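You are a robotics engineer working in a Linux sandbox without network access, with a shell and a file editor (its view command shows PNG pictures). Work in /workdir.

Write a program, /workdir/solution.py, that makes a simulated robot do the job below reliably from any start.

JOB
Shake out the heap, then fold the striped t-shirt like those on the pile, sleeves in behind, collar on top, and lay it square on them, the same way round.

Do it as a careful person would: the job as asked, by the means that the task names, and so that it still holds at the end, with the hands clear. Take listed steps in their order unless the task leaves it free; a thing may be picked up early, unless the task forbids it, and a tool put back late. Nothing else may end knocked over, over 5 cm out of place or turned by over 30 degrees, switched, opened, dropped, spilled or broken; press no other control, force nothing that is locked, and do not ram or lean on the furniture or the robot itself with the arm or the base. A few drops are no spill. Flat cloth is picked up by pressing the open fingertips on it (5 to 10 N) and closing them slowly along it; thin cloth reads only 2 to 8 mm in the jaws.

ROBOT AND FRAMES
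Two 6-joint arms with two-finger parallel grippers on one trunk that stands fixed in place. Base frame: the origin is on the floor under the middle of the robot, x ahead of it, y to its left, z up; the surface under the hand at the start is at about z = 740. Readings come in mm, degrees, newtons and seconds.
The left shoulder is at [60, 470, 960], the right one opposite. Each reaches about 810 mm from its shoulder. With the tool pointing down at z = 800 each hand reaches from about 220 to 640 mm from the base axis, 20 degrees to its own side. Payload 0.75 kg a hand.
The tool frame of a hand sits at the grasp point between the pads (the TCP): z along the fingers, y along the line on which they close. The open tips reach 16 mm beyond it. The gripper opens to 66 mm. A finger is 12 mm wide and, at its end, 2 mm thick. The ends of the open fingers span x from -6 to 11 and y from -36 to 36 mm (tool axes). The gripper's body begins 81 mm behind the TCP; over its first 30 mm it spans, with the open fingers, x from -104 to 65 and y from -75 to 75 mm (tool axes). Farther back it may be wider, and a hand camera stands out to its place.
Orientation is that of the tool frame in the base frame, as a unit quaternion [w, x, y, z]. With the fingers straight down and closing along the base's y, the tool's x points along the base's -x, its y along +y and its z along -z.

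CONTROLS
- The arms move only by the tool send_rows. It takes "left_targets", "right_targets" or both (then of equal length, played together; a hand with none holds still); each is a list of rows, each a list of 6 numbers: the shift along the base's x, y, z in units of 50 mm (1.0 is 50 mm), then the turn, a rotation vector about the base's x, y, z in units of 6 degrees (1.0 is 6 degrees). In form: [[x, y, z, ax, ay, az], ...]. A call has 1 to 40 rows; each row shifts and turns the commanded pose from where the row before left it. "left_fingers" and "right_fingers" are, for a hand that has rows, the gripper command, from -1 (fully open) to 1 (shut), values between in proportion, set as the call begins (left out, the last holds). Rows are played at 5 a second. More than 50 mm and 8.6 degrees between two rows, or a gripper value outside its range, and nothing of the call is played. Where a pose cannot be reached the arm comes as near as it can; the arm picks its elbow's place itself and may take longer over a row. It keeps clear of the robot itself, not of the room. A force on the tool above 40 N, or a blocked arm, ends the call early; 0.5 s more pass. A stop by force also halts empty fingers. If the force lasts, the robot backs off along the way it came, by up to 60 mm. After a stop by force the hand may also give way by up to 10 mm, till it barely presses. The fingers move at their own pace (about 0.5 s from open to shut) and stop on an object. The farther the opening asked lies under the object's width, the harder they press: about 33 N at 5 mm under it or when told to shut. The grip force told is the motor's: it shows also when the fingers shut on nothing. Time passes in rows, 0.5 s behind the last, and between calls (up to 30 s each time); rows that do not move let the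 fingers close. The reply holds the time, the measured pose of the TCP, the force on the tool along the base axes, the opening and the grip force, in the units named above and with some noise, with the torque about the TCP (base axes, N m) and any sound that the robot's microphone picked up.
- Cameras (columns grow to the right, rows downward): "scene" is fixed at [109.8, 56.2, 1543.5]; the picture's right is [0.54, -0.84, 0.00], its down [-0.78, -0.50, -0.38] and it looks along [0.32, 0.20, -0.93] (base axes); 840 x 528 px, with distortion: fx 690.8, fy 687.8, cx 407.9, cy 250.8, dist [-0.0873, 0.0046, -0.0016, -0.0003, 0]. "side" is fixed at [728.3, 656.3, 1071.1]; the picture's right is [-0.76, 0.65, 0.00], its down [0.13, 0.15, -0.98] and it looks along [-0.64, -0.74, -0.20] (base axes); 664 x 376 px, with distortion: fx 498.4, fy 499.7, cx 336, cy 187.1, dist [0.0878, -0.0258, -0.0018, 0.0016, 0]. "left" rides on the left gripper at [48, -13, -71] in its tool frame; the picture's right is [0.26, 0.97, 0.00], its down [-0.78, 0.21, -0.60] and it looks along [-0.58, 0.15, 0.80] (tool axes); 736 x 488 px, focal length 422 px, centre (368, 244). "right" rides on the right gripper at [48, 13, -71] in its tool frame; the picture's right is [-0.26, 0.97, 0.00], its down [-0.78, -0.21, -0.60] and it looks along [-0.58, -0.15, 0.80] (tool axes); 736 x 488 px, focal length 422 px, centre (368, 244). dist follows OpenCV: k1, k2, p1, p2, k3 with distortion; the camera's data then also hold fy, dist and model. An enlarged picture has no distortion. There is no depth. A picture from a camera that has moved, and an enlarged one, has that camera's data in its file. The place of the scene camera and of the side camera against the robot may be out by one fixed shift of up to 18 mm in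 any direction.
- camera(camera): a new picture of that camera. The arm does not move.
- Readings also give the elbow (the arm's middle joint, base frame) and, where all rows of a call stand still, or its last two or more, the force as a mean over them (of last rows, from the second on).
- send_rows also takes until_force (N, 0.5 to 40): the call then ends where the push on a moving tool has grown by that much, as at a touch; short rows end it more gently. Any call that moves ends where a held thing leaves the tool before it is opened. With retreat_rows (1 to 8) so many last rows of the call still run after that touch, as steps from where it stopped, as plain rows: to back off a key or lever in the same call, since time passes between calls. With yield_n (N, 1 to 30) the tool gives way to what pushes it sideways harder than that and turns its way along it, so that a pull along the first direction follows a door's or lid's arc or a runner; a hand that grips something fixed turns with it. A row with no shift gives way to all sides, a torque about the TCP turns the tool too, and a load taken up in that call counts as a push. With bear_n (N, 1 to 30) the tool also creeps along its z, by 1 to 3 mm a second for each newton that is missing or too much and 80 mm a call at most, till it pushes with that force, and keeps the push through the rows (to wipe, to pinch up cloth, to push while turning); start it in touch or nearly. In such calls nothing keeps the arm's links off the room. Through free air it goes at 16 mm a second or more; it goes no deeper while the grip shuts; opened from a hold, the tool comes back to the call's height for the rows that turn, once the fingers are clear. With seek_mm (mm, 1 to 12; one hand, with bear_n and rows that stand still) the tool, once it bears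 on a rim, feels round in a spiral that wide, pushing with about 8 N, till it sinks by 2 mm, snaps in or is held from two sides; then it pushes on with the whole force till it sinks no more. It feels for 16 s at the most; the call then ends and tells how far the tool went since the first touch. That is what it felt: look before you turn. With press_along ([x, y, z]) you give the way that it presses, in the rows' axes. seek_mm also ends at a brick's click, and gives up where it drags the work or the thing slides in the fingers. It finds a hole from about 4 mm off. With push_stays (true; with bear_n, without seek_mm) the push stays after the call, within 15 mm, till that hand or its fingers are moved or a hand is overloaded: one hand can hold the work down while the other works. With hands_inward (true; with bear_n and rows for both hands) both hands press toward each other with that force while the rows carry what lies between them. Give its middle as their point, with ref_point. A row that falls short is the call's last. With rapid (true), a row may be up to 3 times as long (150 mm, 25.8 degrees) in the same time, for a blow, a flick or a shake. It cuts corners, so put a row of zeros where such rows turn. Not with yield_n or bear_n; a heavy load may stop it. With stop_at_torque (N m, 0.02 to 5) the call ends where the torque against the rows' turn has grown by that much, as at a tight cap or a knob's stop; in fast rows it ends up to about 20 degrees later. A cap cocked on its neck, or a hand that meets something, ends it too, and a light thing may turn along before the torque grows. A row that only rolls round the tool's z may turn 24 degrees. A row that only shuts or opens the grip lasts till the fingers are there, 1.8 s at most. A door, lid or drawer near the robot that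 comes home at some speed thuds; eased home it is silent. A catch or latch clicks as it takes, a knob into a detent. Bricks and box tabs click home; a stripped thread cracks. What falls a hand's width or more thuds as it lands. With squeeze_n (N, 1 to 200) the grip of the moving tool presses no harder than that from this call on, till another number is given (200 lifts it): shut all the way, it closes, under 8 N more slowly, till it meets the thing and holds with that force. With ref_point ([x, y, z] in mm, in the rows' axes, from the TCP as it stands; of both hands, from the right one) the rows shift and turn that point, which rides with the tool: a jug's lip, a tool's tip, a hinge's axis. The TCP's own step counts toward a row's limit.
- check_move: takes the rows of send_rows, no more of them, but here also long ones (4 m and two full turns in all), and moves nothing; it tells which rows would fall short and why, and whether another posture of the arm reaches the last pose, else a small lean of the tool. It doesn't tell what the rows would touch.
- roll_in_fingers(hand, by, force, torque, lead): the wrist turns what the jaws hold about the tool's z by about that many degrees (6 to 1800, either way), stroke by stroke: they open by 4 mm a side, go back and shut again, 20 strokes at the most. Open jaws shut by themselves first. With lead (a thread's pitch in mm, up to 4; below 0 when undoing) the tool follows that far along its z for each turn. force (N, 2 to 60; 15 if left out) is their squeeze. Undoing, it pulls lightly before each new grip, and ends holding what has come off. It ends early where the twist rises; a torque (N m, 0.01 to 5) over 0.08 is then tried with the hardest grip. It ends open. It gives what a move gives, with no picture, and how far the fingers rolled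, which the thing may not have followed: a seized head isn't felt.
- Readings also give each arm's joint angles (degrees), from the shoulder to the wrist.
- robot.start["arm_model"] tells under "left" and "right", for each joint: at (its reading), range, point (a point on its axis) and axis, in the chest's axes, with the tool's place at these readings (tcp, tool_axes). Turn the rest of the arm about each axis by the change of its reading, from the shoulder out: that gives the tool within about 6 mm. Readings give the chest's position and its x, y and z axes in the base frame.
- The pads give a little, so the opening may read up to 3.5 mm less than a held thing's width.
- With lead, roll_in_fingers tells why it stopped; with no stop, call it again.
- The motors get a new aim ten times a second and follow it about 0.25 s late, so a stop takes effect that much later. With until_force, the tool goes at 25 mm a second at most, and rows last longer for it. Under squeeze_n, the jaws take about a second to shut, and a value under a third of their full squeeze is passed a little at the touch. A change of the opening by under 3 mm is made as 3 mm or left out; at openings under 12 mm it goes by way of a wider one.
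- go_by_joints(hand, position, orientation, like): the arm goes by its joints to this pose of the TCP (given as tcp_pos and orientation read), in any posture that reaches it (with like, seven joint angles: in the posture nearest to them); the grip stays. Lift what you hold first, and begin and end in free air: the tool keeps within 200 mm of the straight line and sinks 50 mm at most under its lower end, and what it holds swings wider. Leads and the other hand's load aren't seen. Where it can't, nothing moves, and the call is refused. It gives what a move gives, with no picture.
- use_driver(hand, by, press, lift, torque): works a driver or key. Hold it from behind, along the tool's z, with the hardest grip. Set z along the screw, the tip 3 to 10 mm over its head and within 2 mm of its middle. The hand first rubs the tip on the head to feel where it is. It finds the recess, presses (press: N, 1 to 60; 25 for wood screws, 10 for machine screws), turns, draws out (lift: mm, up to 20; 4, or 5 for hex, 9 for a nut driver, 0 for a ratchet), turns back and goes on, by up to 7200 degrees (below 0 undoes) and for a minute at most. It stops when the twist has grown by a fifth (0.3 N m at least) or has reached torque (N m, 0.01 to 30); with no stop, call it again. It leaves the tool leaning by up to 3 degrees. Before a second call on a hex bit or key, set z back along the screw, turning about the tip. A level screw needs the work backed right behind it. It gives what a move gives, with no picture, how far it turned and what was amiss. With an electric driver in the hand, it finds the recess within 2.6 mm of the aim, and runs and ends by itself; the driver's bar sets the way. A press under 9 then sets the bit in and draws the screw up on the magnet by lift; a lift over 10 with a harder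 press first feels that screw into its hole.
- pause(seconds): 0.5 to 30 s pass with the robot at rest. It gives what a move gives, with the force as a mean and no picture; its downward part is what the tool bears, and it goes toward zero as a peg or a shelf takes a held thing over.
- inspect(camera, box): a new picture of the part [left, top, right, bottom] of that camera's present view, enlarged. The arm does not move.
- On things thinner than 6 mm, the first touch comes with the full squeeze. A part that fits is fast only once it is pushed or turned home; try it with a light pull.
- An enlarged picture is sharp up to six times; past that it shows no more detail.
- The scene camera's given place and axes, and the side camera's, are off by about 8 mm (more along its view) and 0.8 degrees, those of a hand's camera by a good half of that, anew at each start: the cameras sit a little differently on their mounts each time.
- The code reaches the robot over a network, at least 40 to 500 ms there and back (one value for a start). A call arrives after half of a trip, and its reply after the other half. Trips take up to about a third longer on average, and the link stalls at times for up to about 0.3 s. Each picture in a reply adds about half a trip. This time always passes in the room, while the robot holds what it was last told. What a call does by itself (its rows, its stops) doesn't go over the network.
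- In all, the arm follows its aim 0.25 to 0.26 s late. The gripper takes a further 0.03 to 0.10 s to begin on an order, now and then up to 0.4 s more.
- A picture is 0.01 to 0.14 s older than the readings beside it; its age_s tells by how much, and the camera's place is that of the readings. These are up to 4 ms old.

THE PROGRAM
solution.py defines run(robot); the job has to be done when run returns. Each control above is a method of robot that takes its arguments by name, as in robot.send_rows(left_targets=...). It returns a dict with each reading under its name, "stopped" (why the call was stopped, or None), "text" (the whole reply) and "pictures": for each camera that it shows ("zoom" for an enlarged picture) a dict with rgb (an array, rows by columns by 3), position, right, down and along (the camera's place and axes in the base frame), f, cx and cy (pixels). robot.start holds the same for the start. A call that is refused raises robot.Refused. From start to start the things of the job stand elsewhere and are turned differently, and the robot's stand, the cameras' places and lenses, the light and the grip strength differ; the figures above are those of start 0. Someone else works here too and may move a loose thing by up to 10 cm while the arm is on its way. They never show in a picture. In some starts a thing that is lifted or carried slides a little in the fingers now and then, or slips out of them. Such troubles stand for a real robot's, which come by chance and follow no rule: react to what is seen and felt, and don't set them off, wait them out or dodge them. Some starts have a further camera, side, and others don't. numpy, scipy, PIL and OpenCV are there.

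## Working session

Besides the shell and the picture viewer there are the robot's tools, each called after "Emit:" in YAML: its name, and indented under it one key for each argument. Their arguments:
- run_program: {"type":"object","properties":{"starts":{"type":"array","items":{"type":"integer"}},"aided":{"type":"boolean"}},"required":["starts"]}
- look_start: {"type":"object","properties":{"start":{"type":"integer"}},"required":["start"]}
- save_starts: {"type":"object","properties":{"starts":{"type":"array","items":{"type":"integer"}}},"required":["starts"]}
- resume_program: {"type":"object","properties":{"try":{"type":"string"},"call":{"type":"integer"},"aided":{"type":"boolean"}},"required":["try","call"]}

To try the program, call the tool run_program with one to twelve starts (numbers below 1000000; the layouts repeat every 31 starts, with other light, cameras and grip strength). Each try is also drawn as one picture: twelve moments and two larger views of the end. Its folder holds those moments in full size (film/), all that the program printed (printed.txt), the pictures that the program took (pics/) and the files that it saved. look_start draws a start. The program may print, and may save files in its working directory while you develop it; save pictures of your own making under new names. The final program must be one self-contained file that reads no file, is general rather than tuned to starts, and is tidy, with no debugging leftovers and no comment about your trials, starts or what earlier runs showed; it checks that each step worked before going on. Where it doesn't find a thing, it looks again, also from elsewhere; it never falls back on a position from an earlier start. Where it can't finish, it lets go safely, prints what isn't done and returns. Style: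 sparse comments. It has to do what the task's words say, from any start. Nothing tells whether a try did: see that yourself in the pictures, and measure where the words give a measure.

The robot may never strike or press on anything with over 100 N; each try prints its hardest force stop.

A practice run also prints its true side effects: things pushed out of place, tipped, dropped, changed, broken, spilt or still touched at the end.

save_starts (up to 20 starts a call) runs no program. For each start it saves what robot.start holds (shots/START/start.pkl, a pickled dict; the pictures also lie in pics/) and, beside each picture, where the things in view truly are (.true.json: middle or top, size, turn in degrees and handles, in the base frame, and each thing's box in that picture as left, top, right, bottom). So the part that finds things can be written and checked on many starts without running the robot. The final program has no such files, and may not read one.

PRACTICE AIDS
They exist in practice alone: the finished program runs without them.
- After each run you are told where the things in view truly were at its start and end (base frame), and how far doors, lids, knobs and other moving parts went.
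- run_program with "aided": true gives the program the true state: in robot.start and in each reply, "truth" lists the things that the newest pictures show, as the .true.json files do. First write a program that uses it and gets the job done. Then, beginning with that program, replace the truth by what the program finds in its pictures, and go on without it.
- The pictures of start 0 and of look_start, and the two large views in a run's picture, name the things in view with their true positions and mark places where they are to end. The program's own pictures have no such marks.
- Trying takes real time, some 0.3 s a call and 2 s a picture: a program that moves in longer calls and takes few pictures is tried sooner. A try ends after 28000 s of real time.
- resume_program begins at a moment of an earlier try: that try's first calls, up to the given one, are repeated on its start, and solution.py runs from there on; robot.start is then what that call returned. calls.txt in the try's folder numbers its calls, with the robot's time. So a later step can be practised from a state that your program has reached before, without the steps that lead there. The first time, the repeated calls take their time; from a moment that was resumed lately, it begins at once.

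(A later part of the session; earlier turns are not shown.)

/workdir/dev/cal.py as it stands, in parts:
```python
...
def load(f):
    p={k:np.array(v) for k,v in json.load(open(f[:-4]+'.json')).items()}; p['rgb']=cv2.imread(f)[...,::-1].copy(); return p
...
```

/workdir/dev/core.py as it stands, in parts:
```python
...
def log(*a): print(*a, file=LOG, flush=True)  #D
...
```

View /workdir/view/m.jpg

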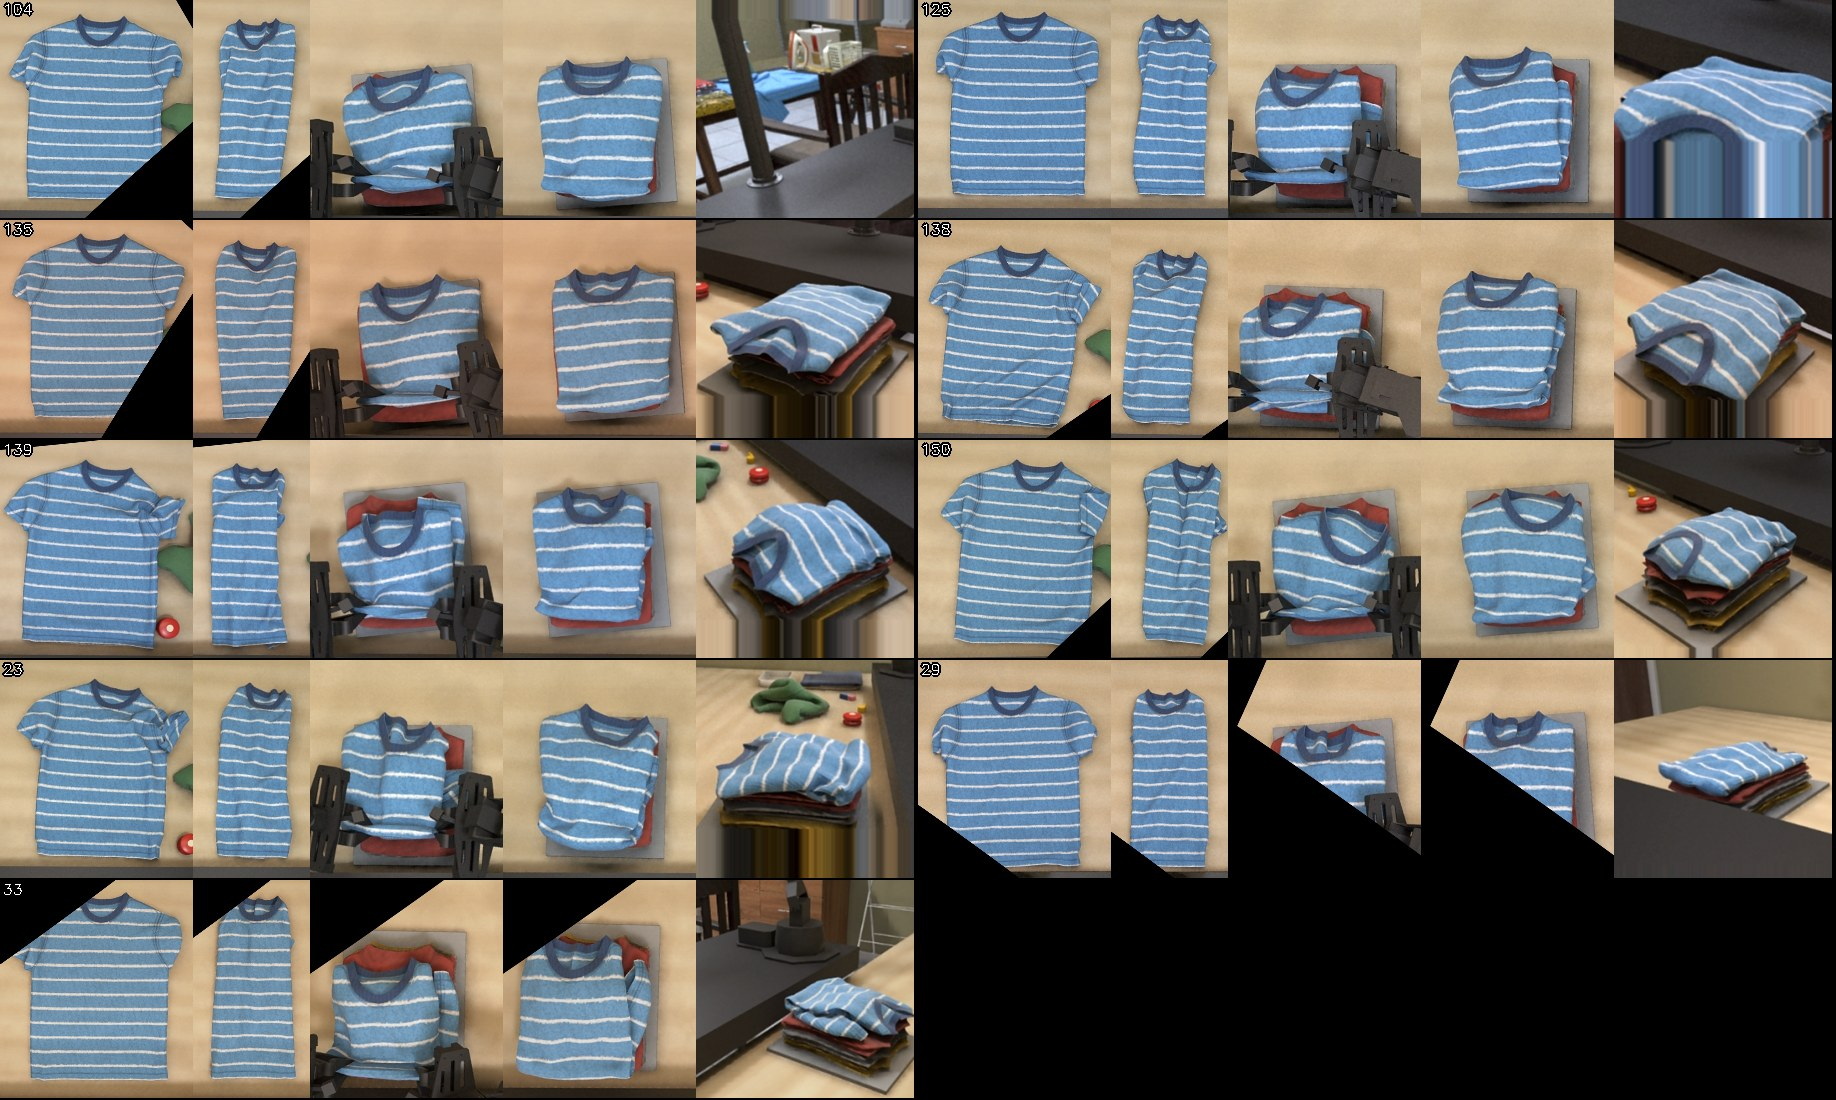

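```bash
cd /workdir; cat > dev/tab.py <<'EOF'
"""tab.py run...: lateral offsets of hem corners / sleeves / neck against the hands during the stack step."""
import sys,glob,re,numpy as np
np.set_printoptions(suppress=True,precision=0,linewidth=220)
def nums(s): return np.array([float(x) for x in re.findall(r'-?\d+\.?\d*',s)])
def states(L):
    out=[]
    for i,l in enumerate(L):
        m=re.match(r'(\S+) t=',l)
        if not m: continue
        a=[nums(x) for x in re.findall(r'\[([^\]]*)\]',l)]; w=[float(x) for x in re.findall(r' w([\d.]+)',l)]
        c=next((L[j] for j in (i+1,i+2) if j<len(L) and L[j].startswith('    hem')),None)
        c=c and [nums(x) for x in re.findall(r'\[([^\]]*)\]',c)]
        out.append((m.group(1),a[0],a[3],w,c))
    return out
for run in sys.argv[1:]:
  for d in sorted(glob.glob(f'runs/{run}_*')):
    try: L=open(d+'/log.txt').read().split('\n')
    except: continue
    S=states(L); k=[i for i,s in enumerate(S) if s[0]=='up']
    if not k: continue
    k=k[0]; B=[l for l in L if l.startswith('BUNDLE')]
    print(d[5:],B[0][7:] if B else '')
    for s in S[k-2:k+3]:
        tag,l,r,w,c=s
        if not c or tag=='shut': continue
        mid=(l+r)/2; u=(l-r); ang=np.degrees(np.arctan2(u[1],u[0]))-90; u2=u[:2]/np.linalg.norm(u[:2]); f=np.array([u2[1],-u2[0]])
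        loc=lambda p:'%4.0f %4.0f %4.0f'%((p-mid)[:2]@f,(p-mid)[:2]@u2,(p-mid)[2])
        print('   %-6s ang%4.0f dz%4.0f gap%4.0f w%4.1f %4.1f | hem'%(tag,ang,u[2],np.linalg.norm(u[:2]),*w),loc(c[0]),'/',loc(c[1]),'| neck',loc(c[4]))
EOF
python3 dev/tab.py 024 026; grep -h "variant\|^B\b" runs/023_*/log.txt | head -20; python3 - <<'EOF'
import json,glob
f=sorted(glob.glob('/workdir/shots/0/pics/*scene.true.json'))[0]
for t in json.load(open(f))['things']:
    if 'shirt' in t['name']: print(t)
EOF
```

```text
024_start124 (338,237 @-0.5) x -117.0 116.0 y -101.0 106.0 fill 0.84 [ 97.  97. 100. 102. 100.] [-101.  -99.  -96.  -96.  -90.]
   press  ang  -3 dz  -1 gap 106 w61.8 62.1 | hem -195   18   -4 / -201  -50   -4 | neck  207  -29   -4
   up     ang  -2 dz  -2 gap  91 w 7.7  6.1 | hem   -7    9 -166 /  -13  -29 -189 | neck   44    7 -186
   over   ang  -5 dz -14 gap  93 w 7.7  6.1 | hem  -19   -1 -169 /   23  -19 -178 | neck   41  -14 -186
   placed ang  -2 dz   2 gap 117 w 7.7  4.8 | hem  148    8   -1 /  170  -30   -9 | neck  190   -0  -22
024_start125 (323,213 @1.3) x -120.0 113.0 y -96.0 109.0 fill 0.82 [ 90.  97. 104. 109.  90.] [-96. -95. -90. -85. -74.]
   press  ang  -1 dz   0 gap 113 w61.6 61.9 | hem -189   -8   -4 / -194  -44   -5 | neck  213  -14   -4
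   up     ang  -2 dz   4 gap  97 w 6.8  6.8 | hem  -24   -6 -156 /  -34  -29 -163 | neck   46   31 -185
   over   ang  -2 dz  -3 gap 100 w 6.8  6.8 | hem  -23  -17 -160 /  -21  -43 -156 | neck   43   23 -192
   placed ang   2 dz  13 gap 120 w 6.8  7.0 | hem  117  -18  -16 /  122  -51  -10 | neck  189   13  -18
024_start128 (338,223 @-5.0) x -110.0 117.0 y -97.0 105.0 fill 0.84 [ 91.  90.  99. 105.  97.] [-82. -80. -90. -96. -91.]
   press  ang  -4 dz  -1 gap 111 w61.8 61.5 | hem -193   11   -2 / -187  -19   -2 | neck  203   -8   -2
   up     ang  -2 dz -11 gap  98 w 6.6  6.3 | hem   -1  -16 -166 /   -7  -50 -174 | neck   85    3 -174
   over   ang  -6 dz  -9 gap 100 w 6.6  6.3 | hem   -3   -9 -166 /   -0  -38 -174 | neck   82    8 -174
   placed ang  -5 dz  -1 gap 119 w 6.6  6.3 | hem  146  -10  -14 /  135  -64  -16 | neck  193   13  -14
024_start131 (345,232 @1.0) x -100.0 121.0 y -96.0 97.0 fill 0.82 [-14.  92.  97.  94.  90.] [-88. -88. -91. -96. -94.]
   press  ang   6 dz  -6 gap 107 w66.0 65.6 | hem -194   -6    0 / -179  -41   19 | neck  210  -42    0
   up     ang   4 dz   7 gap  90 w 4.8  4.8 | hem   -3   22 -162 /  -18  -19 -184 | neck   88   16 -174
   over   ang  -2 dz   3 gap  92 w 4.8  4.8 | hem   -2   18 -164 /   -7  -19 -182 | neck   88   14 -174
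   placed ang   2 dz  14 gap 114 w 4.6  4.6 | hem  136    7    2 /  148  -45   -7 | neck  200  -24  -21
024_start136 (365,245 @1.7) x -122.0 105.0 y -90.0 116.0 fill 0.83 [ 99. 106. 114. 113.  96.] [-85. -88. -82. -75. -72.]
   press  ang  -1 dz  -1 gap 109 w61.9 61.9 | hem -212   24   -2 / -205  -47   -2 | neck  209   -2   -2
   up     ang  -1 dz   3 gap  91 w 6.0  6.5 | hem  -26   16 -172 /    7  -27 -178 | neck   68   20 -174
   over   ang  -2 dz   2 gap  91 w 6.0  6.5 | hem  -25   17 -176 /   12  -18 -164 | neck   77    4 -171
   placed ang   1 dz   8 gap 117 w 5.7  6.5 | hem  134   18    0 /  144  -45   -7 | neck  179    2  -20
024_start138 (339,220 @2.8) x -106.0 110.0 y -116.0 87.0 fill 0.82 [87. 81. 77. 76. 69.] [ -85.  -97. -114. -116.  -97.]
   press  ang -16 dz  -4 gap 110 w62.0 62.2 | hem -185    6   10 / -185  -29   17 | neck  205  -15   -3
   up     ang -18 dz  -7 gap  98 w 3.6  6.0 | hem  -15   34 -202 /  -39  -35 -186 | neck   55  -30 -178
   over   ang   1 dz -12 gap  97 w 3.6  6.2 | hem   -9   27 -207 /  -25  -47 -185 | neck   52  -42 -180
   placed ang   3 dz  10 gap 121 w 3.6  6.0 | hem  150   26   -3 /  156  -59  -15 | neck  192  -22   -4
024_start139 (358,209 @4.5) x -108.0 122.0 y -88.0 99.0 fill 0.85 [89. 88. 92. 96. 98.] [-84. -83. -83. -87. -87.]
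   press  ang  -1 dz  -1 gap 107 w 5.4 66.0 | hem -172    8   -2 / -163  -38    2 | neck  195    3   -0
   up     ang   1 dz  -9 gap  91 w 5.4  7.8 | hem  -13  -14 -162 /   -1  -30 -176 | neck   65  -24 -170
   over   ang   3 dz -13 gap  92 w 5.4  7.5 | hem   -7  -20 -162 /  -16  -34 -172 | neck   66  -50 -162
   placed ang   6 dz  15 gap 118 w 5.4  7.5 | hem  148    0   -2 /  114  -62  -10 | neck  183  -15  -12
024_start18 (369,206 @-0.7) x -109.0 121.0 y -98.0 90.0 fill 0.88 [90. 85. 85. 86. 88.] [-84. -87. -97. -94. -96.]
   press  ang  -4 dz  -2 gap 111 w 7.8 65.9 | hem -176   14   -1 / -178  -17    6 | neck  194    9   -1
   up     ang  -1 dz  -7 gap  95 w 7.4  3.7 | hem  -19    9 -172 /  -16  -17 -168 | neck   67    3 -184
   over   ang  -3 dz -15 gap  93 w 7.4  3.7 | hem  -25   -6 -172 /  -11  -25 -160 | neck   60  -27 -180
   placed ang   1 dz   8 gap 119 w 7.4  3.7 | hem  139  -10   -7 /  108  -52  -10 | neck  192  -12  -17
024_start34 
   press  ang  -1 dz   2 gap 106 w61.8 62.1 | hem -200    9   -6 / -193  -40   -6 | neck  209  -17   -6
   up     ang  -3 dz   4 gap  94 w 6.1  7.0 | hem   -9   10 -184 /   10  -33 -186 | neck   76  -14 -189
   over   ang -12 dz   2 gap  97 w 6.1  7.0 | hem  -13    4 -188 /    4  -46 -178 | neck   75  -42 -182
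   !!     ang   1 dz   8 gap 101 w 6.1  7.0 | hem   62   -6 -105 /   51  -75 -101 | neck   92  -50 -148
026_start104 (321,217 @-1.4) fit [-4. -2.] -7 x -122.0 111.0 y -104.0 98.0 fill 0.83
   press  ang  -6 dz  -4 gap 108 w 6.7 65.9 | hem -181   63    9 / -181   12   -2 | neck  197   26   -2
   up     ang  -3 dz -19 gap  94 w 4.4  7.0 | hem  -58    5 -178 /   -4  -12 -164 | neck   35    1 -192
   over   ang  -2 dz -17 gap  98 w 4.4  7.0 | hem  -48    3 -178 /    1   -3 -160 | neck   45    7 -186
   placed ang  -0 dz -11 gap 119 w 4.4  7.0 | hem  130   11  -20 /  145  -31   -6 | neck  190    8  -20
026_start125 (327,232 @-4.1) fit [ 3. -1.] 9 x -116.0 119.0 y -98.0 104.0 fill 0.78
   press  ang  -5 dz   1 gap 108 w61.9 61.9 | hem -203   11   -4 / -192  -37   -4 | neck  214    6    2
   up     ang  -4 dz -10 gap  94 w 7.8  6.5 | hem  -19    8 -184 /    2  -54 -176 | neck   57   24 -191
   over   ang  -8 dz -11 gap  98 w 7.8  6.5 | hem  -22   13 -186 /    2  -42 -176 | neck   50   28 -196
   placed ang  -5 dz  -1 gap 117 w 7.8  6.5 | hem  147   16  -10 /  158  -54  -12 | neck  191   39  -18
026_start135 (327,206 @4.4) fit [ -2. -12.] -5 x -115.0 120.0 y -116.0 86.0 fill 0.85
   press  ang  -2 dz  -5 gap 107 w61.5 61.9 | hem -186    0   -4 / -163    2    0 | neck  214    8   -4
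   up     ang   2 dz -16 gap  96 w 6.1  6.5 | hem    4    6 -159 /    1    2 -150 | neck   88   -7 -183
   over   ang   2 dz -18 gap  94 w 6.1  6.5 | hem   -0   16 -156 /   -4   12 -142 | neck   87   15 -186
   placed ang   6 dz   3 gap 121 w 6.1  6.5 | hem  149    7   -8 /   89  -44    8 | neck  205   -1   -6
026_start138 (333,237 @-7.8) fit [17. -0.] 4 x -99.0 126.0 y -108.0 98.0 fill 0.81
   press  ang  -5 dz  -4 gap 111 w62.0 61.8 | hem -188   37    2 / -169  -45   -3 | neck  216  -19    7
   up     ang  -4 dz -17 gap  92 w 4.0  4.8 | hem    3   11 -180 /  -23  -81 -168 | neck   60  -35 -192
   over   ang  -9 dz -22 gap  98 w 4.0  4.8 | hem    2   15 -180 /  -11  -70 -172 | neck   54  -29 -198
   placed ang  -5 dz -10 gap 120 w 4.0  4.8 | hem  154   24  -15 /  144 -103  -15 | neck  202   -3  -28
026_start139 (345,213 @0.3) fit [14.  7.] -7 x -102.0 114.0 y -100.0 96.0 fill 0.81
   press  ang  -2 dz  -4 gap 107 w61.9 61.5 | hem -204   38   12 / -220  -66   -2 | neck  202   -6    9
   up     ang   1 dz -16 gap  91 w 6.1  4.8 | hem  -12   18 -185 /    9  -48 -185 | neck   96   -7 -164
   over   ang  -1 dz -14 gap  92 w 6.1  4.4 | hem  -27   17 -186 /   10  -44 -180 | neck   87  -24 -162
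   placed ang   2 dz  -2 gap 117 w 6.1  4.4 | hem  140    2  -11 /  117  -69    8 | neck  181   -8   -3
026_start150 (348,225 @0.1) fit [ 9. -2.] 6 x -109.0 109.0 y -114.0 102.0 fill 0.78
   press  ang  -8 dz   2 gap 106 w 6.0 66.0 | hem -186  -11    6 / -201  -11   11 | neck  198    5    0
   up     ang  -3 dz -14 gap  90 w 4.0  3.9 | hem  -23    7 -186 /  -13  -23 -195 | neck   62  -32 -173
   over   ang  -1 dz -23 gap  96 w 4.0  3.9 | hem  -23   -8 -184 /   -9  -36 -186 | neck   73  -48 -164
   placed ang   2 dz   1 gap 120 w 4.0  3.9 | hem  162    7   -6 /  163  -30   -2 | neck  189  -30  -12
026_start23 (340,215 @-5.1) fit [-13.   2.] 6 x -127.0 109.0 y -93.0 104.0 fill 0.80
   press  ang -12 dz   1 gap 108 w62.3 62.1 | hem -168   13   -2 / -153  -43   -2 | neck  215  -29   -4
   up     ang  -8 dz  -9 gap  91 w 5.8  7.1 | hem  -27  -14 -150 /   -6  -54 -156 | neck   53  -51 -186
   over   ang  -8 dz -15 gap  91 w 5.8  7.1 | hem  -24  -16 -156 /   -7  -53 -152 | neck   38  -51 -184
   placed ang  -5 dz -10 gap 116 w 5.8  7.1 | hem  113    4  -15 /  128  -88  -10 | neck  191  -10  -22
026_start29 (335,218 @1.8) fit [-0.  2.] -3 x -57.0 121.0 y -98.0 79.0 fill 0.58
   press  ang  -1 dz -11 gap 106 w61.4 61.8 | hem -203   43   -4 / -188  -27   -4 | neck  218   17    4
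   up     ang   2 dz  -9 gap  95 w 7.0  5.5 | hem  -36   19 -166 /  -11  -13 -174 | neck   96   32 -180
   over   ang   1 dz -12 gap  96 w 7.0  5.5 | hem  -43    5 -162 /   -4  -16 -156 | neck   80   21 -184
   placed ang   4 dz   7 gap 119 w 7.0  5.2 | hem  117    6   -0 /  117  -33    2 | neck  201   -4   -6
026_start33 (329,239 @-3.8) fit [-3. 13.] 1 x -119.0 118.0 y -103.0 109.0 fill 0.81
   press  ang  -3 dz   0 gap 108 w62.0 62.0 | hem -207   32   -5 / -206  -59   -6 | neck  211    2    2
   up     ang  -1 dz -10 gap  93 w 7.0  7.0 | hem    6   27 -195 /    1  -44 -185 | neck   78    1 -183
   over   ang  -7 dz -10 gap  95 w 7.0  6.6 | hem    4   25 -198 /  -13  -43 -180 | neck   84  -14 -179
   placed ang  -3 dz  -2 gap 116 w 7.0  6.6 | hem  128   59    2 /  166  -85  -11 | neck  187   19   -4
variant (-110, 45, 54, 8) ('l', 3, 55)
variant (-105, 32, 54, 0) ('l', 3, 55)
variant (-110, 45, 54, 8) ('s', 8, 40)
variant (-80, 30, 54, 0) ('s', 3, 55)
variant (-105, 32, 54, 0) ('s', 8, 40)
variant (-110, 45, 54, 8) ('l', 8, 40)
variant (-105, 32, 54, 0) ('l', 8, 40)
variant (-80, 30, 54, 0) ('l', 8, 40)
variant (-110, 45, 54, 8) ('s', 3, 55)
variant (-80, 30, 54, 0) ('l', 3, 55)
variant (-105, 32, 54, 0) ('s', 3, 55)
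variant (-80, 30, 54, 0) ('s', 8, 40)
{'name': 'striped t-shirt', 'centre': [434.0, 156.0, 772.0], 'corners': [[352.0, 234.0, 744.0], [445.0, 29.0, 748.0], [516.0, 85.0, 742.0], [394.0, 272.0, 743.0]], 'top_z': 851.0, 'own_corners': [[356.0, 174.0, 741.0], [428.0, 161.0, 741.0], [453.0, 47.0, 741.0], [403.0, 246.0, 741.0]], 'lies_open': 0.21, 'neck': [507.0, 110.0, 745.0], 'box': [362, 168, 555, 312]}
{'name': 'folded red t-shirt', 'centre': [388.0, 506.0, 801.0], 'size': [189.0, 229.0, 21.0], 'yaw': -84.0, 'tilt': 0, 'foot_top_z': [790.0, 811.0], 'box': [100, 39, 301, 213]}
{'name': 'folded grey t-shirt', 'centre': [395.0, 507.0, 780.0], 'size': [189.0, 229.0, 21.0], 'yaw': -83.0, 'tilt': 0, 'foot_top_z': [767.0, 792.0], 'box': [109, 98, 304, 221]}
{'name': 'folded yellow t-shirt', 'centre': [391.0, 507.0, 759.0], 'size': [189.0, 229.0, 21.0], 'yaw': -85.0, 'tilt': 0, 'foot_top_z': [749.0, 770.0], 'box': [129, 107, 306, 225]}
{'name': 't-shirt board', 'centre': [392.0, 506.0, 744.0], 'size': [215.0, 255.0, 9.0], 'yaw': -84.0, 'tilt': 0, 'foot_top_z': [740.0, 749.0], 'box': [91, 50, 332, 253]}
```

```bash
cd /workdir; grep -v "^    hem" runs/026_start136/log.txt | sed -n '/^strip/,$p' | cut -c1-250 | sed 's/ r:\[.*//' | head -70; echo; grep -v "^    hem" runs/026_start34/log.txt | sed -n '/^strip/,$p' | cut -c1-250 | sed 's/ r:\[.*//'| head -24; echo; head -12 runs/026_start143/log.txt | cut -c1-200 | sed 's/ l:\[.*//'
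```

```text
strip t=139.2 real=1206 l:[ 329.  558. 1079.] e[-1. -2. -1.] F[-8. -3. -8.] w22.1
  pile None (358,350 @-23.5) ([361.0, 336.0, 801.0], -24.0)
  push (358,350 @-23.5) travel -119 turn 24 drift 11 offset -58 -> (345,232 @1.0)
pushed t=152.1 real=1223 l:[280. 343. 742.] e[-5.  3. -4.] F[-1.  4.  3.] w66.0
  pile None (359,253 @-0.1) ([362.0, 241.0, 801.0], 1.0)
  push (359,253 @-0.1) travel -21 turn 1 drift -7 offset 25 -> (352,232 @1.0)
pushed t=167.6 real=1244 l:[373. 345. 742.] e[-2.  4. -4.] F[3. 2. 3.] w66.0
  pile None (359,252 @-0.4) ([362.0, 240.0, 801.0], 0.0)
  push (359,252 @-0.4) travel -20 turn 1 drift -7 offset 21 -> (352,232 @1.0)
!! t=182.2 real=1262 l:[377. 400. 742.] e[ 6. 59. -4.] F[-1. -1. -0.] w66.0
    ['stopped in row 8 (left hand): the force on the tool passed its limit at 40 N (the readings are from after the stop); the commanded pose is now the measured one']
TROUBLE fetch_pile a move was cut short (stopped in row 8 (left hand): the force on the tool passed its limit at 40 N (the readings are from after the stop); the commanded pose is now the measured one)
  outline (646,31 @3.6) hem 214.0 last 620.0 [85. 87. 85. 86. 89.] [-80. -85. -84. -93. -83.]
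strip t=192.5 real=1277 l:[ 332.  561. 1073.] e[ 2.  1. -7.] F[8. 3. 3.] w45.0
  pile None (359,252 @-0.4) ([362.0, 240.0, 801.0], 0.0)
  push (359,252 @-0.4) travel -20 turn 1 drift -7 offset 21 -> (352,232 @1.0)
!! t=202.4 real=1290 l:[377. 389. 742.] e[ 6. 48. -4.] F[-5. -1. -1.] w66.0
    ['stopped in row 9 (left hand): the force on the tool passed its limit at 40 N (the readings are from after the stop); the commanded pose is now the measured one']
TROUBLE fetch_pile a move was cut short (stopped in row 9 (left hand): the force on the tool passed its limit at 40 N (the readings are from after the stop); the commanded pose is now the measured one)
  outline (646,31 @3.6) hem 214.0 last 620.0 [85. 87. 85. 86. 89.] [-80. -85. -84. -93. -83.]
strip t=212.7 real=1308 l:[ 332.  561. 1073.] e[ 2.  1. -7.] F[9. 2. 5.] w45.0
  pile None (359,252 @-0.4) ([362.0, 240.0, 801.0], 0.0)
  push (359,252 @-0.4) travel -20 turn 1 drift -7 offset 21 -> (352,232 @1.0)
pushed t=223.4 real=1322 l:[367. 343. 742.] e[-4.  3. -4.] F[1. 2. 2.] w66.0
  pile None (357,249 @-0.8) ([361.0, 237.0, 801.0], 0.0)
  push (357,249 @-0.8) travel -17 turn 2 drift -6 offset 13 -> (352,232 @1.0)
pushed t=238.8 real=1342 l:[359. 343. 743.] e[-4.  2. -3.] F[-1.  2.  1.] w66.0
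  pile None (357,249 @-0.9) ([361.0, 237.0, 801.0], 0.0)
  push (357,249 @-0.9) travel -17 turn 2 drift -6 offset 12 -> (351,232 @1.0)
!! t=253.4 real=1361 l:[371. 394. 742.] e[ 9. 53. -4.] F[-5. -0. -1.] w66.0
    ['stopped in row 8 (left hand): the force on the tool passed its limit at 40 N (the readings are from after the stop); the commanded pose is now the measured one']
TROUBLE fetch_pile a move was cut short (stopped in row 8 (left hand): the force on the tool passed its limit at 40 N (the readings are from after the stop); the commanded pose is now the measured one)
  outline (646,31 @3.6) hem 214.0 last 620.0 [85. 87. 85. 86. 89.] [-80. -85. -84. -93. -83.]
strip t=263.7 real=1376 l:[ 332.  560. 1074.] e[ 2.  0. -6.] F[6. 2. 3.] w45.0
  pile None (357,249 @-0.8) ([361.0, 237.0, 801.0], 0.0)
  push (357,249 @-0.8) travel -17 turn 2 drift -6 offset 14 -> (351,232 @1.0)
!! t=273.8 real=1387 l:[369. 378. 742.] e[ 6. 37. -4.] F[  4. -12.   5.] w66.0
    ['stopped in row 9 (left hand): the force on the tool passed its limit at 40 N (the readings are from after the stop); the commanded pose is now the measured one']
TROUBLE fetch_pile a move was cut short (stopped in row 9 (left hand): the force on the tool passed its limit at 40 N (the readings are from after the stop); the commanded pose is now the measured one)
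  pile None (357,249 @-0.9) ([361.0, 237.0, 801.0], 0.0)
  push (357,249 @-0.9) travel 99 turn -22 drift -21 offset -27 -> (357,350 @-23.3)
pushed t=295.3 real=1494 l:[290. 255. 744.] e[ 1. -6. -2.] F[  5. -13.  10.] w65.8
  pile None (364,354 @-22.1) ([368.0, 340.0, 801.0], -23.0)
  pile None (364,354 @-22.1) ([368.0, 340.0, 801.0], -23.0)
  back (357,350 @-23.3) reckoned (364,354 @-22.1) seen (364,354 @-22.1)
end t=304.4 real=1533 l:[ 329.  561. 1079.] e[-1.  1. -1.] F[-8. -4. -6.] w66.0

strip t=162.3 real=1102 l:[ 331.  560. 1077.] e[ 1. -0. -3.] F[-8. -3. -7.] w21.8
  pile None None ([424.0, 374.0, 801.0], -6.0)
  pile [ 380.  520. 1150.] (416,358 @-0.5) ([424.0, 374.0, 801.0], -6.0)
  pile [ 416.  358. 1091.] (405,362 @0.1) ([424.0, 374.0, 801.0], -6.0)
  push (405,362 @0.1) travel -140 turn 1 drift -46 offset 36 -> (360,222 @1.0)
pushed t=181.6 real=1133 l:[389. 337. 743.] e[-5.  6. -3.] F[2. 2. 2.] w65.9
  pile None (384,234 @-8.4) None
  push (384,234 @-8.4) travel 51 turn 5 drift -17 offset 59 -> (373,286 @-3.7)
pushed t=198.1 real=1218 l:[422. 164. 747.] e[-3. -9.  1.] F[ 11. -14.   7.] w65.6
  pile None None ([386.0, 278.0, 801.0], -4.0)
  pile [ 380.  520. 1150.] None ([386.0, 278.0, 801.0], -4.0)
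  pile [ 380.  340. 1150.] (367,277 @-0.2) ([386.0, 278.0, 801.0], -4.0)
  pile [ 367.  277. 1091.] (367,286 @-0.4) ([386.0, 278.0, 801.0], -4.0)
  push (367,286 @-0.4) travel -64 turn 1 drift -21 offset 32 -> (346,222 @1.0)
pushed t=222.7 real=1289 l:[373. 334. 744.] e[-4.  3. -2.] F[2. 2. 3.] w65.9
  pile None (365,229 @-6.5) None
  outline (634,42 @-0.7) hem 222.0 last 604.0 [77. 72. 69. 80. 93.] [ -77.  -72.  -61. -100.  -81.]
TROUBLE stack the shirt is not folded to a straight strip
  outline (634,42 @-0.7) hem 222.0 last 604.0 [75. 72. 69. 80. 93.] [ -77.  -72.  -61. -100.  -81.]
TROUBLE stack the shirt is not folded to a straight strip
  push (365,229 @-6.5) travel 66 turn 0 drift 22 offset -37 -> (394,292 @-6.5)
pushed t=253.3 real=1407 l:[339. 183. 747.] e[-6. -6.  1.] F[  6. -13.   8.] w65.9
  pile None None ([396.0, 288.0, 801.0], -14.0)
  pile [ 380.  520. 1150.] None ([396.0, 288.0, 801.0], -14.0)

heap t=5.1 real=9
    hem [389.  80. 741.] [452. 116. 741.] slv [545.  45. 741.] [379. 164. 741.] neck [546. 129. 745.] 0.21 851.0
  ends {'left': array([348., 190., 740.]), 'right': array([546.,  46., 740.])} (-400.0, np.float64(410.0)) 29448
  grips {'left': (array([524.,  66., 740.]), (-42.2324108453997, 14))}
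press t=10.3 real=28
    hem [389.  80. 741.] [454. 113. 741.] slv [546.  45. 741.] [379. 164. 741.] neck [547. 128. 745.] 0.21 842.0
shut t=12.6 real=80
    hem [389.  80. 741.] [455. 112. 741.] slv [534.  37. 741.] [379. 164. 741.] neck [548. 128. 745.] 0.2 842.0
heap t=21.8 real=209
    hem [360.  82. 742.] [425.  79. 741.] slv [459. -23. 741.] [378. 164. 741.] neck [542.  97. 752.] 0.24 832.0
  ends {'left': array([454., 218., 740.]), 'right': array([384., -12., 740.])} (-400.0, np.float64(410.0)) 33560
  peek left [454. 218. 740.] [  1. -22.   0.]
```

```bash
cd /workdir; grep -h -A2 "^  push \|^  pile" runs/026_*/log.txt | grep "^  push\|^  pile\|^pushed\|^!!" | sed 's/ r:\[.*//; s/t=.*l:/l:/' | cut -c1-130 | head -150
```

```text
  pile None (315,596 @-7.3) ([324.0, 598.0, 801.0], -4.0)
  push (315,596 @-7.3) travel -27 turn 8 drift 0 offset -40 -> (313,568 @1.0)
pushed l:[270. 684. 742.] e[-0.  7. -4.] F[ 6. 16.  2.] w65.9
  pile None (325,564 @-0.3) ([324.0, 568.0, 801.0], 3.0)
  push (325,564 @-0.3) travel -353 turn 1 drift 11 offset -4 -> (338,212 @1.0)
pushed l:[329. 325. 743.] e[-3.  5. -3.] F[-10.   6.   5.] w65.9
  pile None (321,217 @-1.4) ([321.0, 219.0, 801.0], 2.0)
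  push (321,217 @-1.4) travel 377 turn -6 drift -35 offset 7 -> (315,596 @-7.3)
pushed l:[305. 485. 743.] e[-2. -2. -3.] F[ 8. -5. -3.] w65.9
  pile None (297,586 @-7.3) ([294.0, 601.0, 801.0], -4.0)
  pile None (340,321 @-24.9) ([328.0, 321.0, 801.0], -22.0)
  push (340,321 @-24.9) travel 63 turn 22 drift -14 offset 80 -> (342,385 @-3.2)
pushed l:[410. 264. 742.] e[-6. -9. -4.] F[  8. -12.  -2.] w66.0
  pile None (346,380 @-7.2) ([335.0, 379.0, 801.0], -5.0)
  pile None (336,388 @-7.3) ([335.0, 379.0, 801.0], -5.0)
  push (336,388 @-7.3) travel -27 turn 8 drift 0 offset -62 -> (335,361 @1.0)
pushed l:[271. 469. 741.] e[ 0.  1. -5.] F[ 8.  5. -4.] w65.8
  pile None (337,368 @-1.8) ([336.0, 359.0, 801.0], 1.0)
  push (337,368 @-1.8) travel -148 turn 3 drift 2 offset -6 -> (338,220 @1.0)
pushed l:[326. 335. 742.] e[-4.  7. -4.] F[-8. 12. 12.] w65.8
  pile None (327,232 @-4.1) ([326.0, 223.0, 801.0], -1.0)
  push (327,232 @-4.1) travel 95 turn -21 drift -21 offset 4 -> (331,328 @-24.9)
pushed l:[284. 224. 742.] e[-4. -5. -4.] F[  4. -14.  -0.] w65.8
  pile None (297,351 @-24.9) ([319.0, 328.0, 801.0], -18.0)
  push (331,328 @-24.9) travel 56 turn 0 drift 19 offset 3 -> (371,371 @-24.9)
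pushed l:[322. 267. 742.] e[-6. -5. -4.] F[  2. -12.   3.] w65.8
  push (371,371 @-24.9) travel -63 turn 0 drift 21 offset -37 -> (364,306 @-24.9)
pushed l:[377. 426. 742.] e[ 2.  6. -4.] F[11.  5. -0.] w65.5
  pile None (326,337 @-24.9) ([331.0, 316.0, 801.0], -25.0)
  pile None (327,589 @-8.0) ([324.0, 598.0, 801.0], -4.0)
  push (327,589 @-8.0) travel -30 turn 9 drift 0 offset -53 -> (326,560 @1.0)
pushed l:[272. 673. 742.] e[ 1.  5. -4.] F[ 6. 15.  1.] w66.0
  pile None (326,548 @6.3) ([324.0, 560.0, 801.0], 4.0)
  push (326,548 @6.3) travel -336 turn -5 drift -10 offset 7 -> (338,212 @1.0)
pushed l:[339. 324. 743.] e[-4.  4. -3.] F[-9.  8.  8.] w66.0
  pile None (327,206 @4.4) ([327.0, 218.0, 801.0], 1.0)
  push (327,206 @4.4) travel 342 turn 0 drift 25 offset -8 -> (326,549 @4.4)
pushed l:[328. 436. 743.] e[ 2. -4. -3.] F[  8. -11.   3.] w66.0
  push (326,549 @4.4) travel 41 turn -12 drift 0 offset -36 -> (327,589 @-8.0)
pushed l:[281. 482. 742.] e[ 4. -5. -4.] F[  6. -11.   6.] w66.0
  pile None (308,567 @-8.0) ([306.0, 600.0, 801.0], -3.0)
  pile None (379,354 @-23.3) ([361.0, 336.0, 801.0], -24.0)
  pile None (358,350 @-23.5) ([361.0, 336.0, 801.0], -24.0)
  push (358,350 @-23.5) travel -119 turn 24 drift 11 offset -58 -> (345,232 @1.0)
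pushed l:[280. 343. 742.] e[-5.  3. -4.] F[-1.  4.  3.] w66.0
  pile None (359,253 @-0.1) ([362.0, 241.0, 801.0], 1.0)
  push (359,253 @-0.1) travel -21 turn 1 drift -7 offset 25 -> (352,232 @1.0)
pushed l:[373. 345. 742.] e[-2.  4. -4.] F[3. 2. 3.] w66.0
  pile None (359,252 @-0.4) ([362.0, 240.0, 801.0], 0.0)
  push (359,252 @-0.4) travel -20 turn 1 drift -7 offset 21 -> (352,232 @1.0)
!! l:[377. 400. 742.] e[ 6. 59. -4.] F[-1. -1. -0.] w66.0
  pile None (359,252 @-0.4) ([362.0, 240.0, 801.0], 0.0)
  push (359,252 @-0.4) travel -20 turn 1 drift -7 offset 21 -> (352,232 @1.0)
!! l:[377. 389. 742.] e[ 6. 48. -4.] F[-5. -1. -1.] w66.0
  pile None (359,252 @-0.4) ([362.0, 240.0, 801.0], 0.0)
  push (359,252 @-0.4) travel -20 turn 1 drift -7 offset 21 -> (352,232 @1.0)
pushed l:[367. 343. 742.] e[-4.  3. -4.] F[1. 2. 2.] w66.0
  pile None (357,249 @-0.8) ([361.0, 237.0, 801.0], 0.0)
  push (357,249 @-0.8) travel -17 turn 2 drift -6 offset 13 -> (352,232 @1.0)
pushed l:[359. 343. 743.] e[-4.  2. -3.] F[-1.  2.  1.] w66.0
  pile None (357,249 @-0.9) ([361.0, 237.0, 801.0], 0.0)
  push (357,249 @-0.9) travel -17 turn 2 drift -6 offset 12 -> (351,232 @1.0)
!! l:[371. 394. 742.] e[ 9. 53. -4.] F[-5. -0. -1.] w66.0
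  pile None (357,249 @-0.8) ([361.0, 237.0, 801.0], 0.0)
  push (357,249 @-0.8) travel -17 turn 2 drift -6 offset 14 -> (351,232 @1.0)
!! l:[369. 378. 742.] e[ 6. 37. -4.] F[  4. -12.   5.] w66.0
  pile None (357,249 @-0.9) ([361.0, 237.0, 801.0], 0.0)
  push (357,249 @-0.9) travel 99 turn -22 drift -21 offset -27 -> (357,350 @-23.3)
pushed l:[290. 255. 744.] e[ 1. -6. -2.] F[  5. -13.  10.] w65.8
  pile None (364,354 @-22.1) ([368.0, 340.0, 801.0], -23.0)
  pile None (364,354 @-22.1) ([368.0, 340.0, 801.0], -23.0)
  pile None (344,557 @-10.3) ([328.0, 558.0, 801.0], -7.0)
  push (344,557 @-10.3) travel -37 turn 11 drift 0 offset -68 -> (341,520 @1.0)
pushed l:[270. 631. 742.] e[-1.  4. -4.] F[ 7. 13. -5.] w65.6
  pile None (321,514 @1.4) ([322.0, 518.0, 801.0], 0.0)
  push (321,514 @1.4) travel -286 turn -0 drift 16 offset -6 -> (344,228 @1.0)
pushed l:[331. 339. 743.] e[-4.  2. -3.] F[-9.  7.  8.] w66.0
  pile None (333,237 @-7.8) ([323.0, 231.0, 801.0], -4.0)
  push (333,237 @-7.8) travel 318 turn -3 drift -40 offset 13 -> (344,557 @-10.3)
pushed l:[334. 446. 742.] e[-3. -2. -4.] F[10. -5. -5.] w66.0
  pile None (360,538 @-10.3) ([349.0, 557.0, 801.0], -14.0)
  pile None (397,571 @-20.1) ([388.0, 566.0, 801.0], -17.0)
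  push (397,571 @-20.1) travel -70 turn 21 drift 0 offset -70 -> (385,502 @1.0)
pushed l:[313. 616. 742.] e[-0.  7. -4.] F[ 8. 14.  1.] w66.0
  pile None (397,507 @-2.6) ([383.0, 506.0, 801.0], 0.0)
  push (397,507 @-2.6) travel -298 turn 4 drift -48 offset 15 -> (345,210 @1.0)
pushed l:[353. 322. 743.] e[-6.  3. -3.] F[-10.   5.   5.] w66.0
  pile None (345,213 @0.3) ([334.0, 214.0, 801.0], 3.0)
  push (345,213 @0.3) travel 292 turn 0 drift 42 offset -16 -> (385,505 @0.3)
pushed l:[367. 389. 742.] e[-2. -7. -4.] F[ 10. -12.   4.] w66.0
  push (385,505 @0.3) travel 67 turn -20 drift -0 offset -70 -> (397,571 @-20.1)
pushed l:[292. 491. 742.] e[-2. -2. -4.] F[ 6. -4.  1.] w66.0
  pile None (383,577 @-20.1) ([387.0, 577.0, 801.0], -16.0)
  pile None (356,578 @13.9) ([361.0, 568.0, 801.0], 16.0)
  push (356,578 @13.9) travel -43 turn -13 drift 0 offset 70 -> (362,535 @1.0)
pushed l:[427. 646. 742.] e[-2.  1. -4.] F[9. 7. 2.] w65.7
  pile None (364,540 @3.1) ([367.0, 530.0, 801.0], 5.0)
  push (364,540 @3.1) travel -327 turn -2 drift -31 offset 12 -> (345,212 @1.0)
pushed l:[351. 324. 744.] e[-4.  3. -2.] F[-8.  6.  4.] w65.7
  pile None (348,225 @0.1) ([347.0, 218.0, 801.0], 1.0)
  push (348,225 @0.1) travel 308 turn 0 drift 15 offset -5 -> (362,533 @0.1)
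pushed l:[355. 422. 743.] e[-1. -2. -3.] F[ 8. -9.  1.] w65.9
  push (362,533 @0.1) travel 46 turn 14 drift -0 offset 70 -> (356,578 @13.9)
pushed l:[447. 486. 743.] e[-3. -3. -3.] F[-7. -2.  8.] w65.8
  pile None (294,583 @13.9) ([325.0, 572.0, 801.0], 13.0)
  pile None (294,583 @13.9) ([325.0, 572.0, 801.0], 13.0)
  push (294,583 @13.9) travel 78 turn 0 drift 26 offset -37 -> (300,666 @13.9)
pushed l:[288. 546. 743.] e[-2. -5. -3.] F[-6. -8. 10.] w65.6
  push (300,666 @13.9) travel -99 turn 0 drift 33 offset 7 -> (355,578 @13.9)
pushed l:[331. 691. 743.] e[-5.  6. -3.] F[ 6. 14.  0.] w65.8
  pile None (351,598 @13.9) ([362.0, 581.0, 801.0], 16.0)
  pile None (368,505 @-25.0) ([366.0, 518.0, 801.0], -28.0)
  push (368,505 @-25.0) travel -86 turn 26 drift 0 offset -70 -> (350,421 @1.0)
pushed l:[277. 531. 742.] e[-1.  3. -4.] F[ 9. 11. -2.] w66.0
  pile None (342,403 @-3.2) ([340.0, 414.0, 801.0], -7.0)
  push (342,403 @-3.2) travel -190 turn 4 drift 7 offset -9 -> (345,212 @1.0)
pushed l:[331. 326. 743.] e[-3.  6. -3.] F[-11.  11.  10.] w66.0
  pile None (335,217 @-10.3) None
  push (335,217 @-10.3) travel 19 turn 6 drift 6 offset 32 -> (344,235 @-4.7)
pushed l:[362. 115. 744.] e[-5. -9. -2.] F[  8. -17.   8.] w66.0
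  pile None (341,237 @-8.7) ([338.0, 233.0, 801.0], -7.0)
  push (341,237 @-8.7) travel -24 turn 8 drift 5 offset -75 -> (345,212 @-0.2)
pushed l:[270. 329. 743.] e[-0.  9. -3.] F[ 1. 17. 21.] w65.5
  pile None (340,215 @-5.1) None
  push (340,215 @-5.1) travel 227 turn 0 drift -9 offset 5 -> (351,441 @-5.1)
pushed l:[344. 325. 741.] e[-2. -8. -5.] F[  7. -15.   1.] w66.0
  push (351,441 @-5.1) travel 66 turn -20 drift -0 offset -37 -> (368,505 @-25.0)
pushed l:[288. 416. 741.] e[ 0. -6. -5.] F[  4. -13.   4.] w66.0
  pile None (373,501 @-25.0) ([371.0, 493.0, 801.0], -28.0)
  pile None (375,301 @3.1) ([402.0, 305.0, 801.0], 6.0)
  push (375,301 @3.1) travel 84 turn -3 drift 2 offset -12 -> (375,385 @-0.0)
pushed l:[359. 273. 741.] e[-5. -3. -5.] F[  7. -11.  -0.] w65.9
  pile None None ([404.0, 389.0, 801.0], 2.0)
  pile [ 380.  520. 1150.] (414,390 @1.9) ([404.0, 389.0, 801.0], 2.0)
  pile [ 414.  390. 1091.] (417,387 @4.7) ([404.0, 389.0, 801.0], 2.0)
  pile None None ([404.0, 389.0, 801.0], 2.0)
  pile [ 380.  520. 1150.] (414,391 @2.1) ([404.0, 389.0, 801.0], 2.0)
  pile [ 414.  391. 1091.] (417,387 @4.9) ([404.0, 389.0, 801.0], 2.0)
  push (417,387 @4.9) travel 38 turn -2 drift -13 offset 26 -> (402,424 @2.9)
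pushed l:[432. 307. 742.] e[ -2. -10.  -4.] F[ 11. -13.   4.] w65.9
  pile None None ([386.0, 420.0, 801.0], 5.0)
  pile [ 380.  520. 1150.] (397,420 @6.6) ([386.0, 420.0, 801.0], 5.0)
  pile [ 397.  420. 1091.] (399,419 @7.3) ([386.0, 420.0, 801.0], 5.0)
  push (399,419 @7.3) travel -197 turn -6 drift -65 offset 45 -> (348,218 @1.0)
pushed l:[384. 332. 741.] e[-7.  5. -5.] F[-4.  3.  2.] w65.9
  pile None (335,218 @1.8) ([349.0, 223.0, 801.0], 5.0)
  push (335,218 @1.8) travel 122 turn 1 drift 40 offset -36 -> (371,341 @2.4)
pushed l:[335. 223. 741.] e[-4. -9. -5.] F[  8. -16.  -3.] w65.1
  push (371,341 @2.4) travel -42 turn 1 drift 14 offset -40 -> (386,300 @3.1)
pushed l:[337. 409. 742.] e[-4.  3. -4.] F[-9.  2.  2.] w65.9
```

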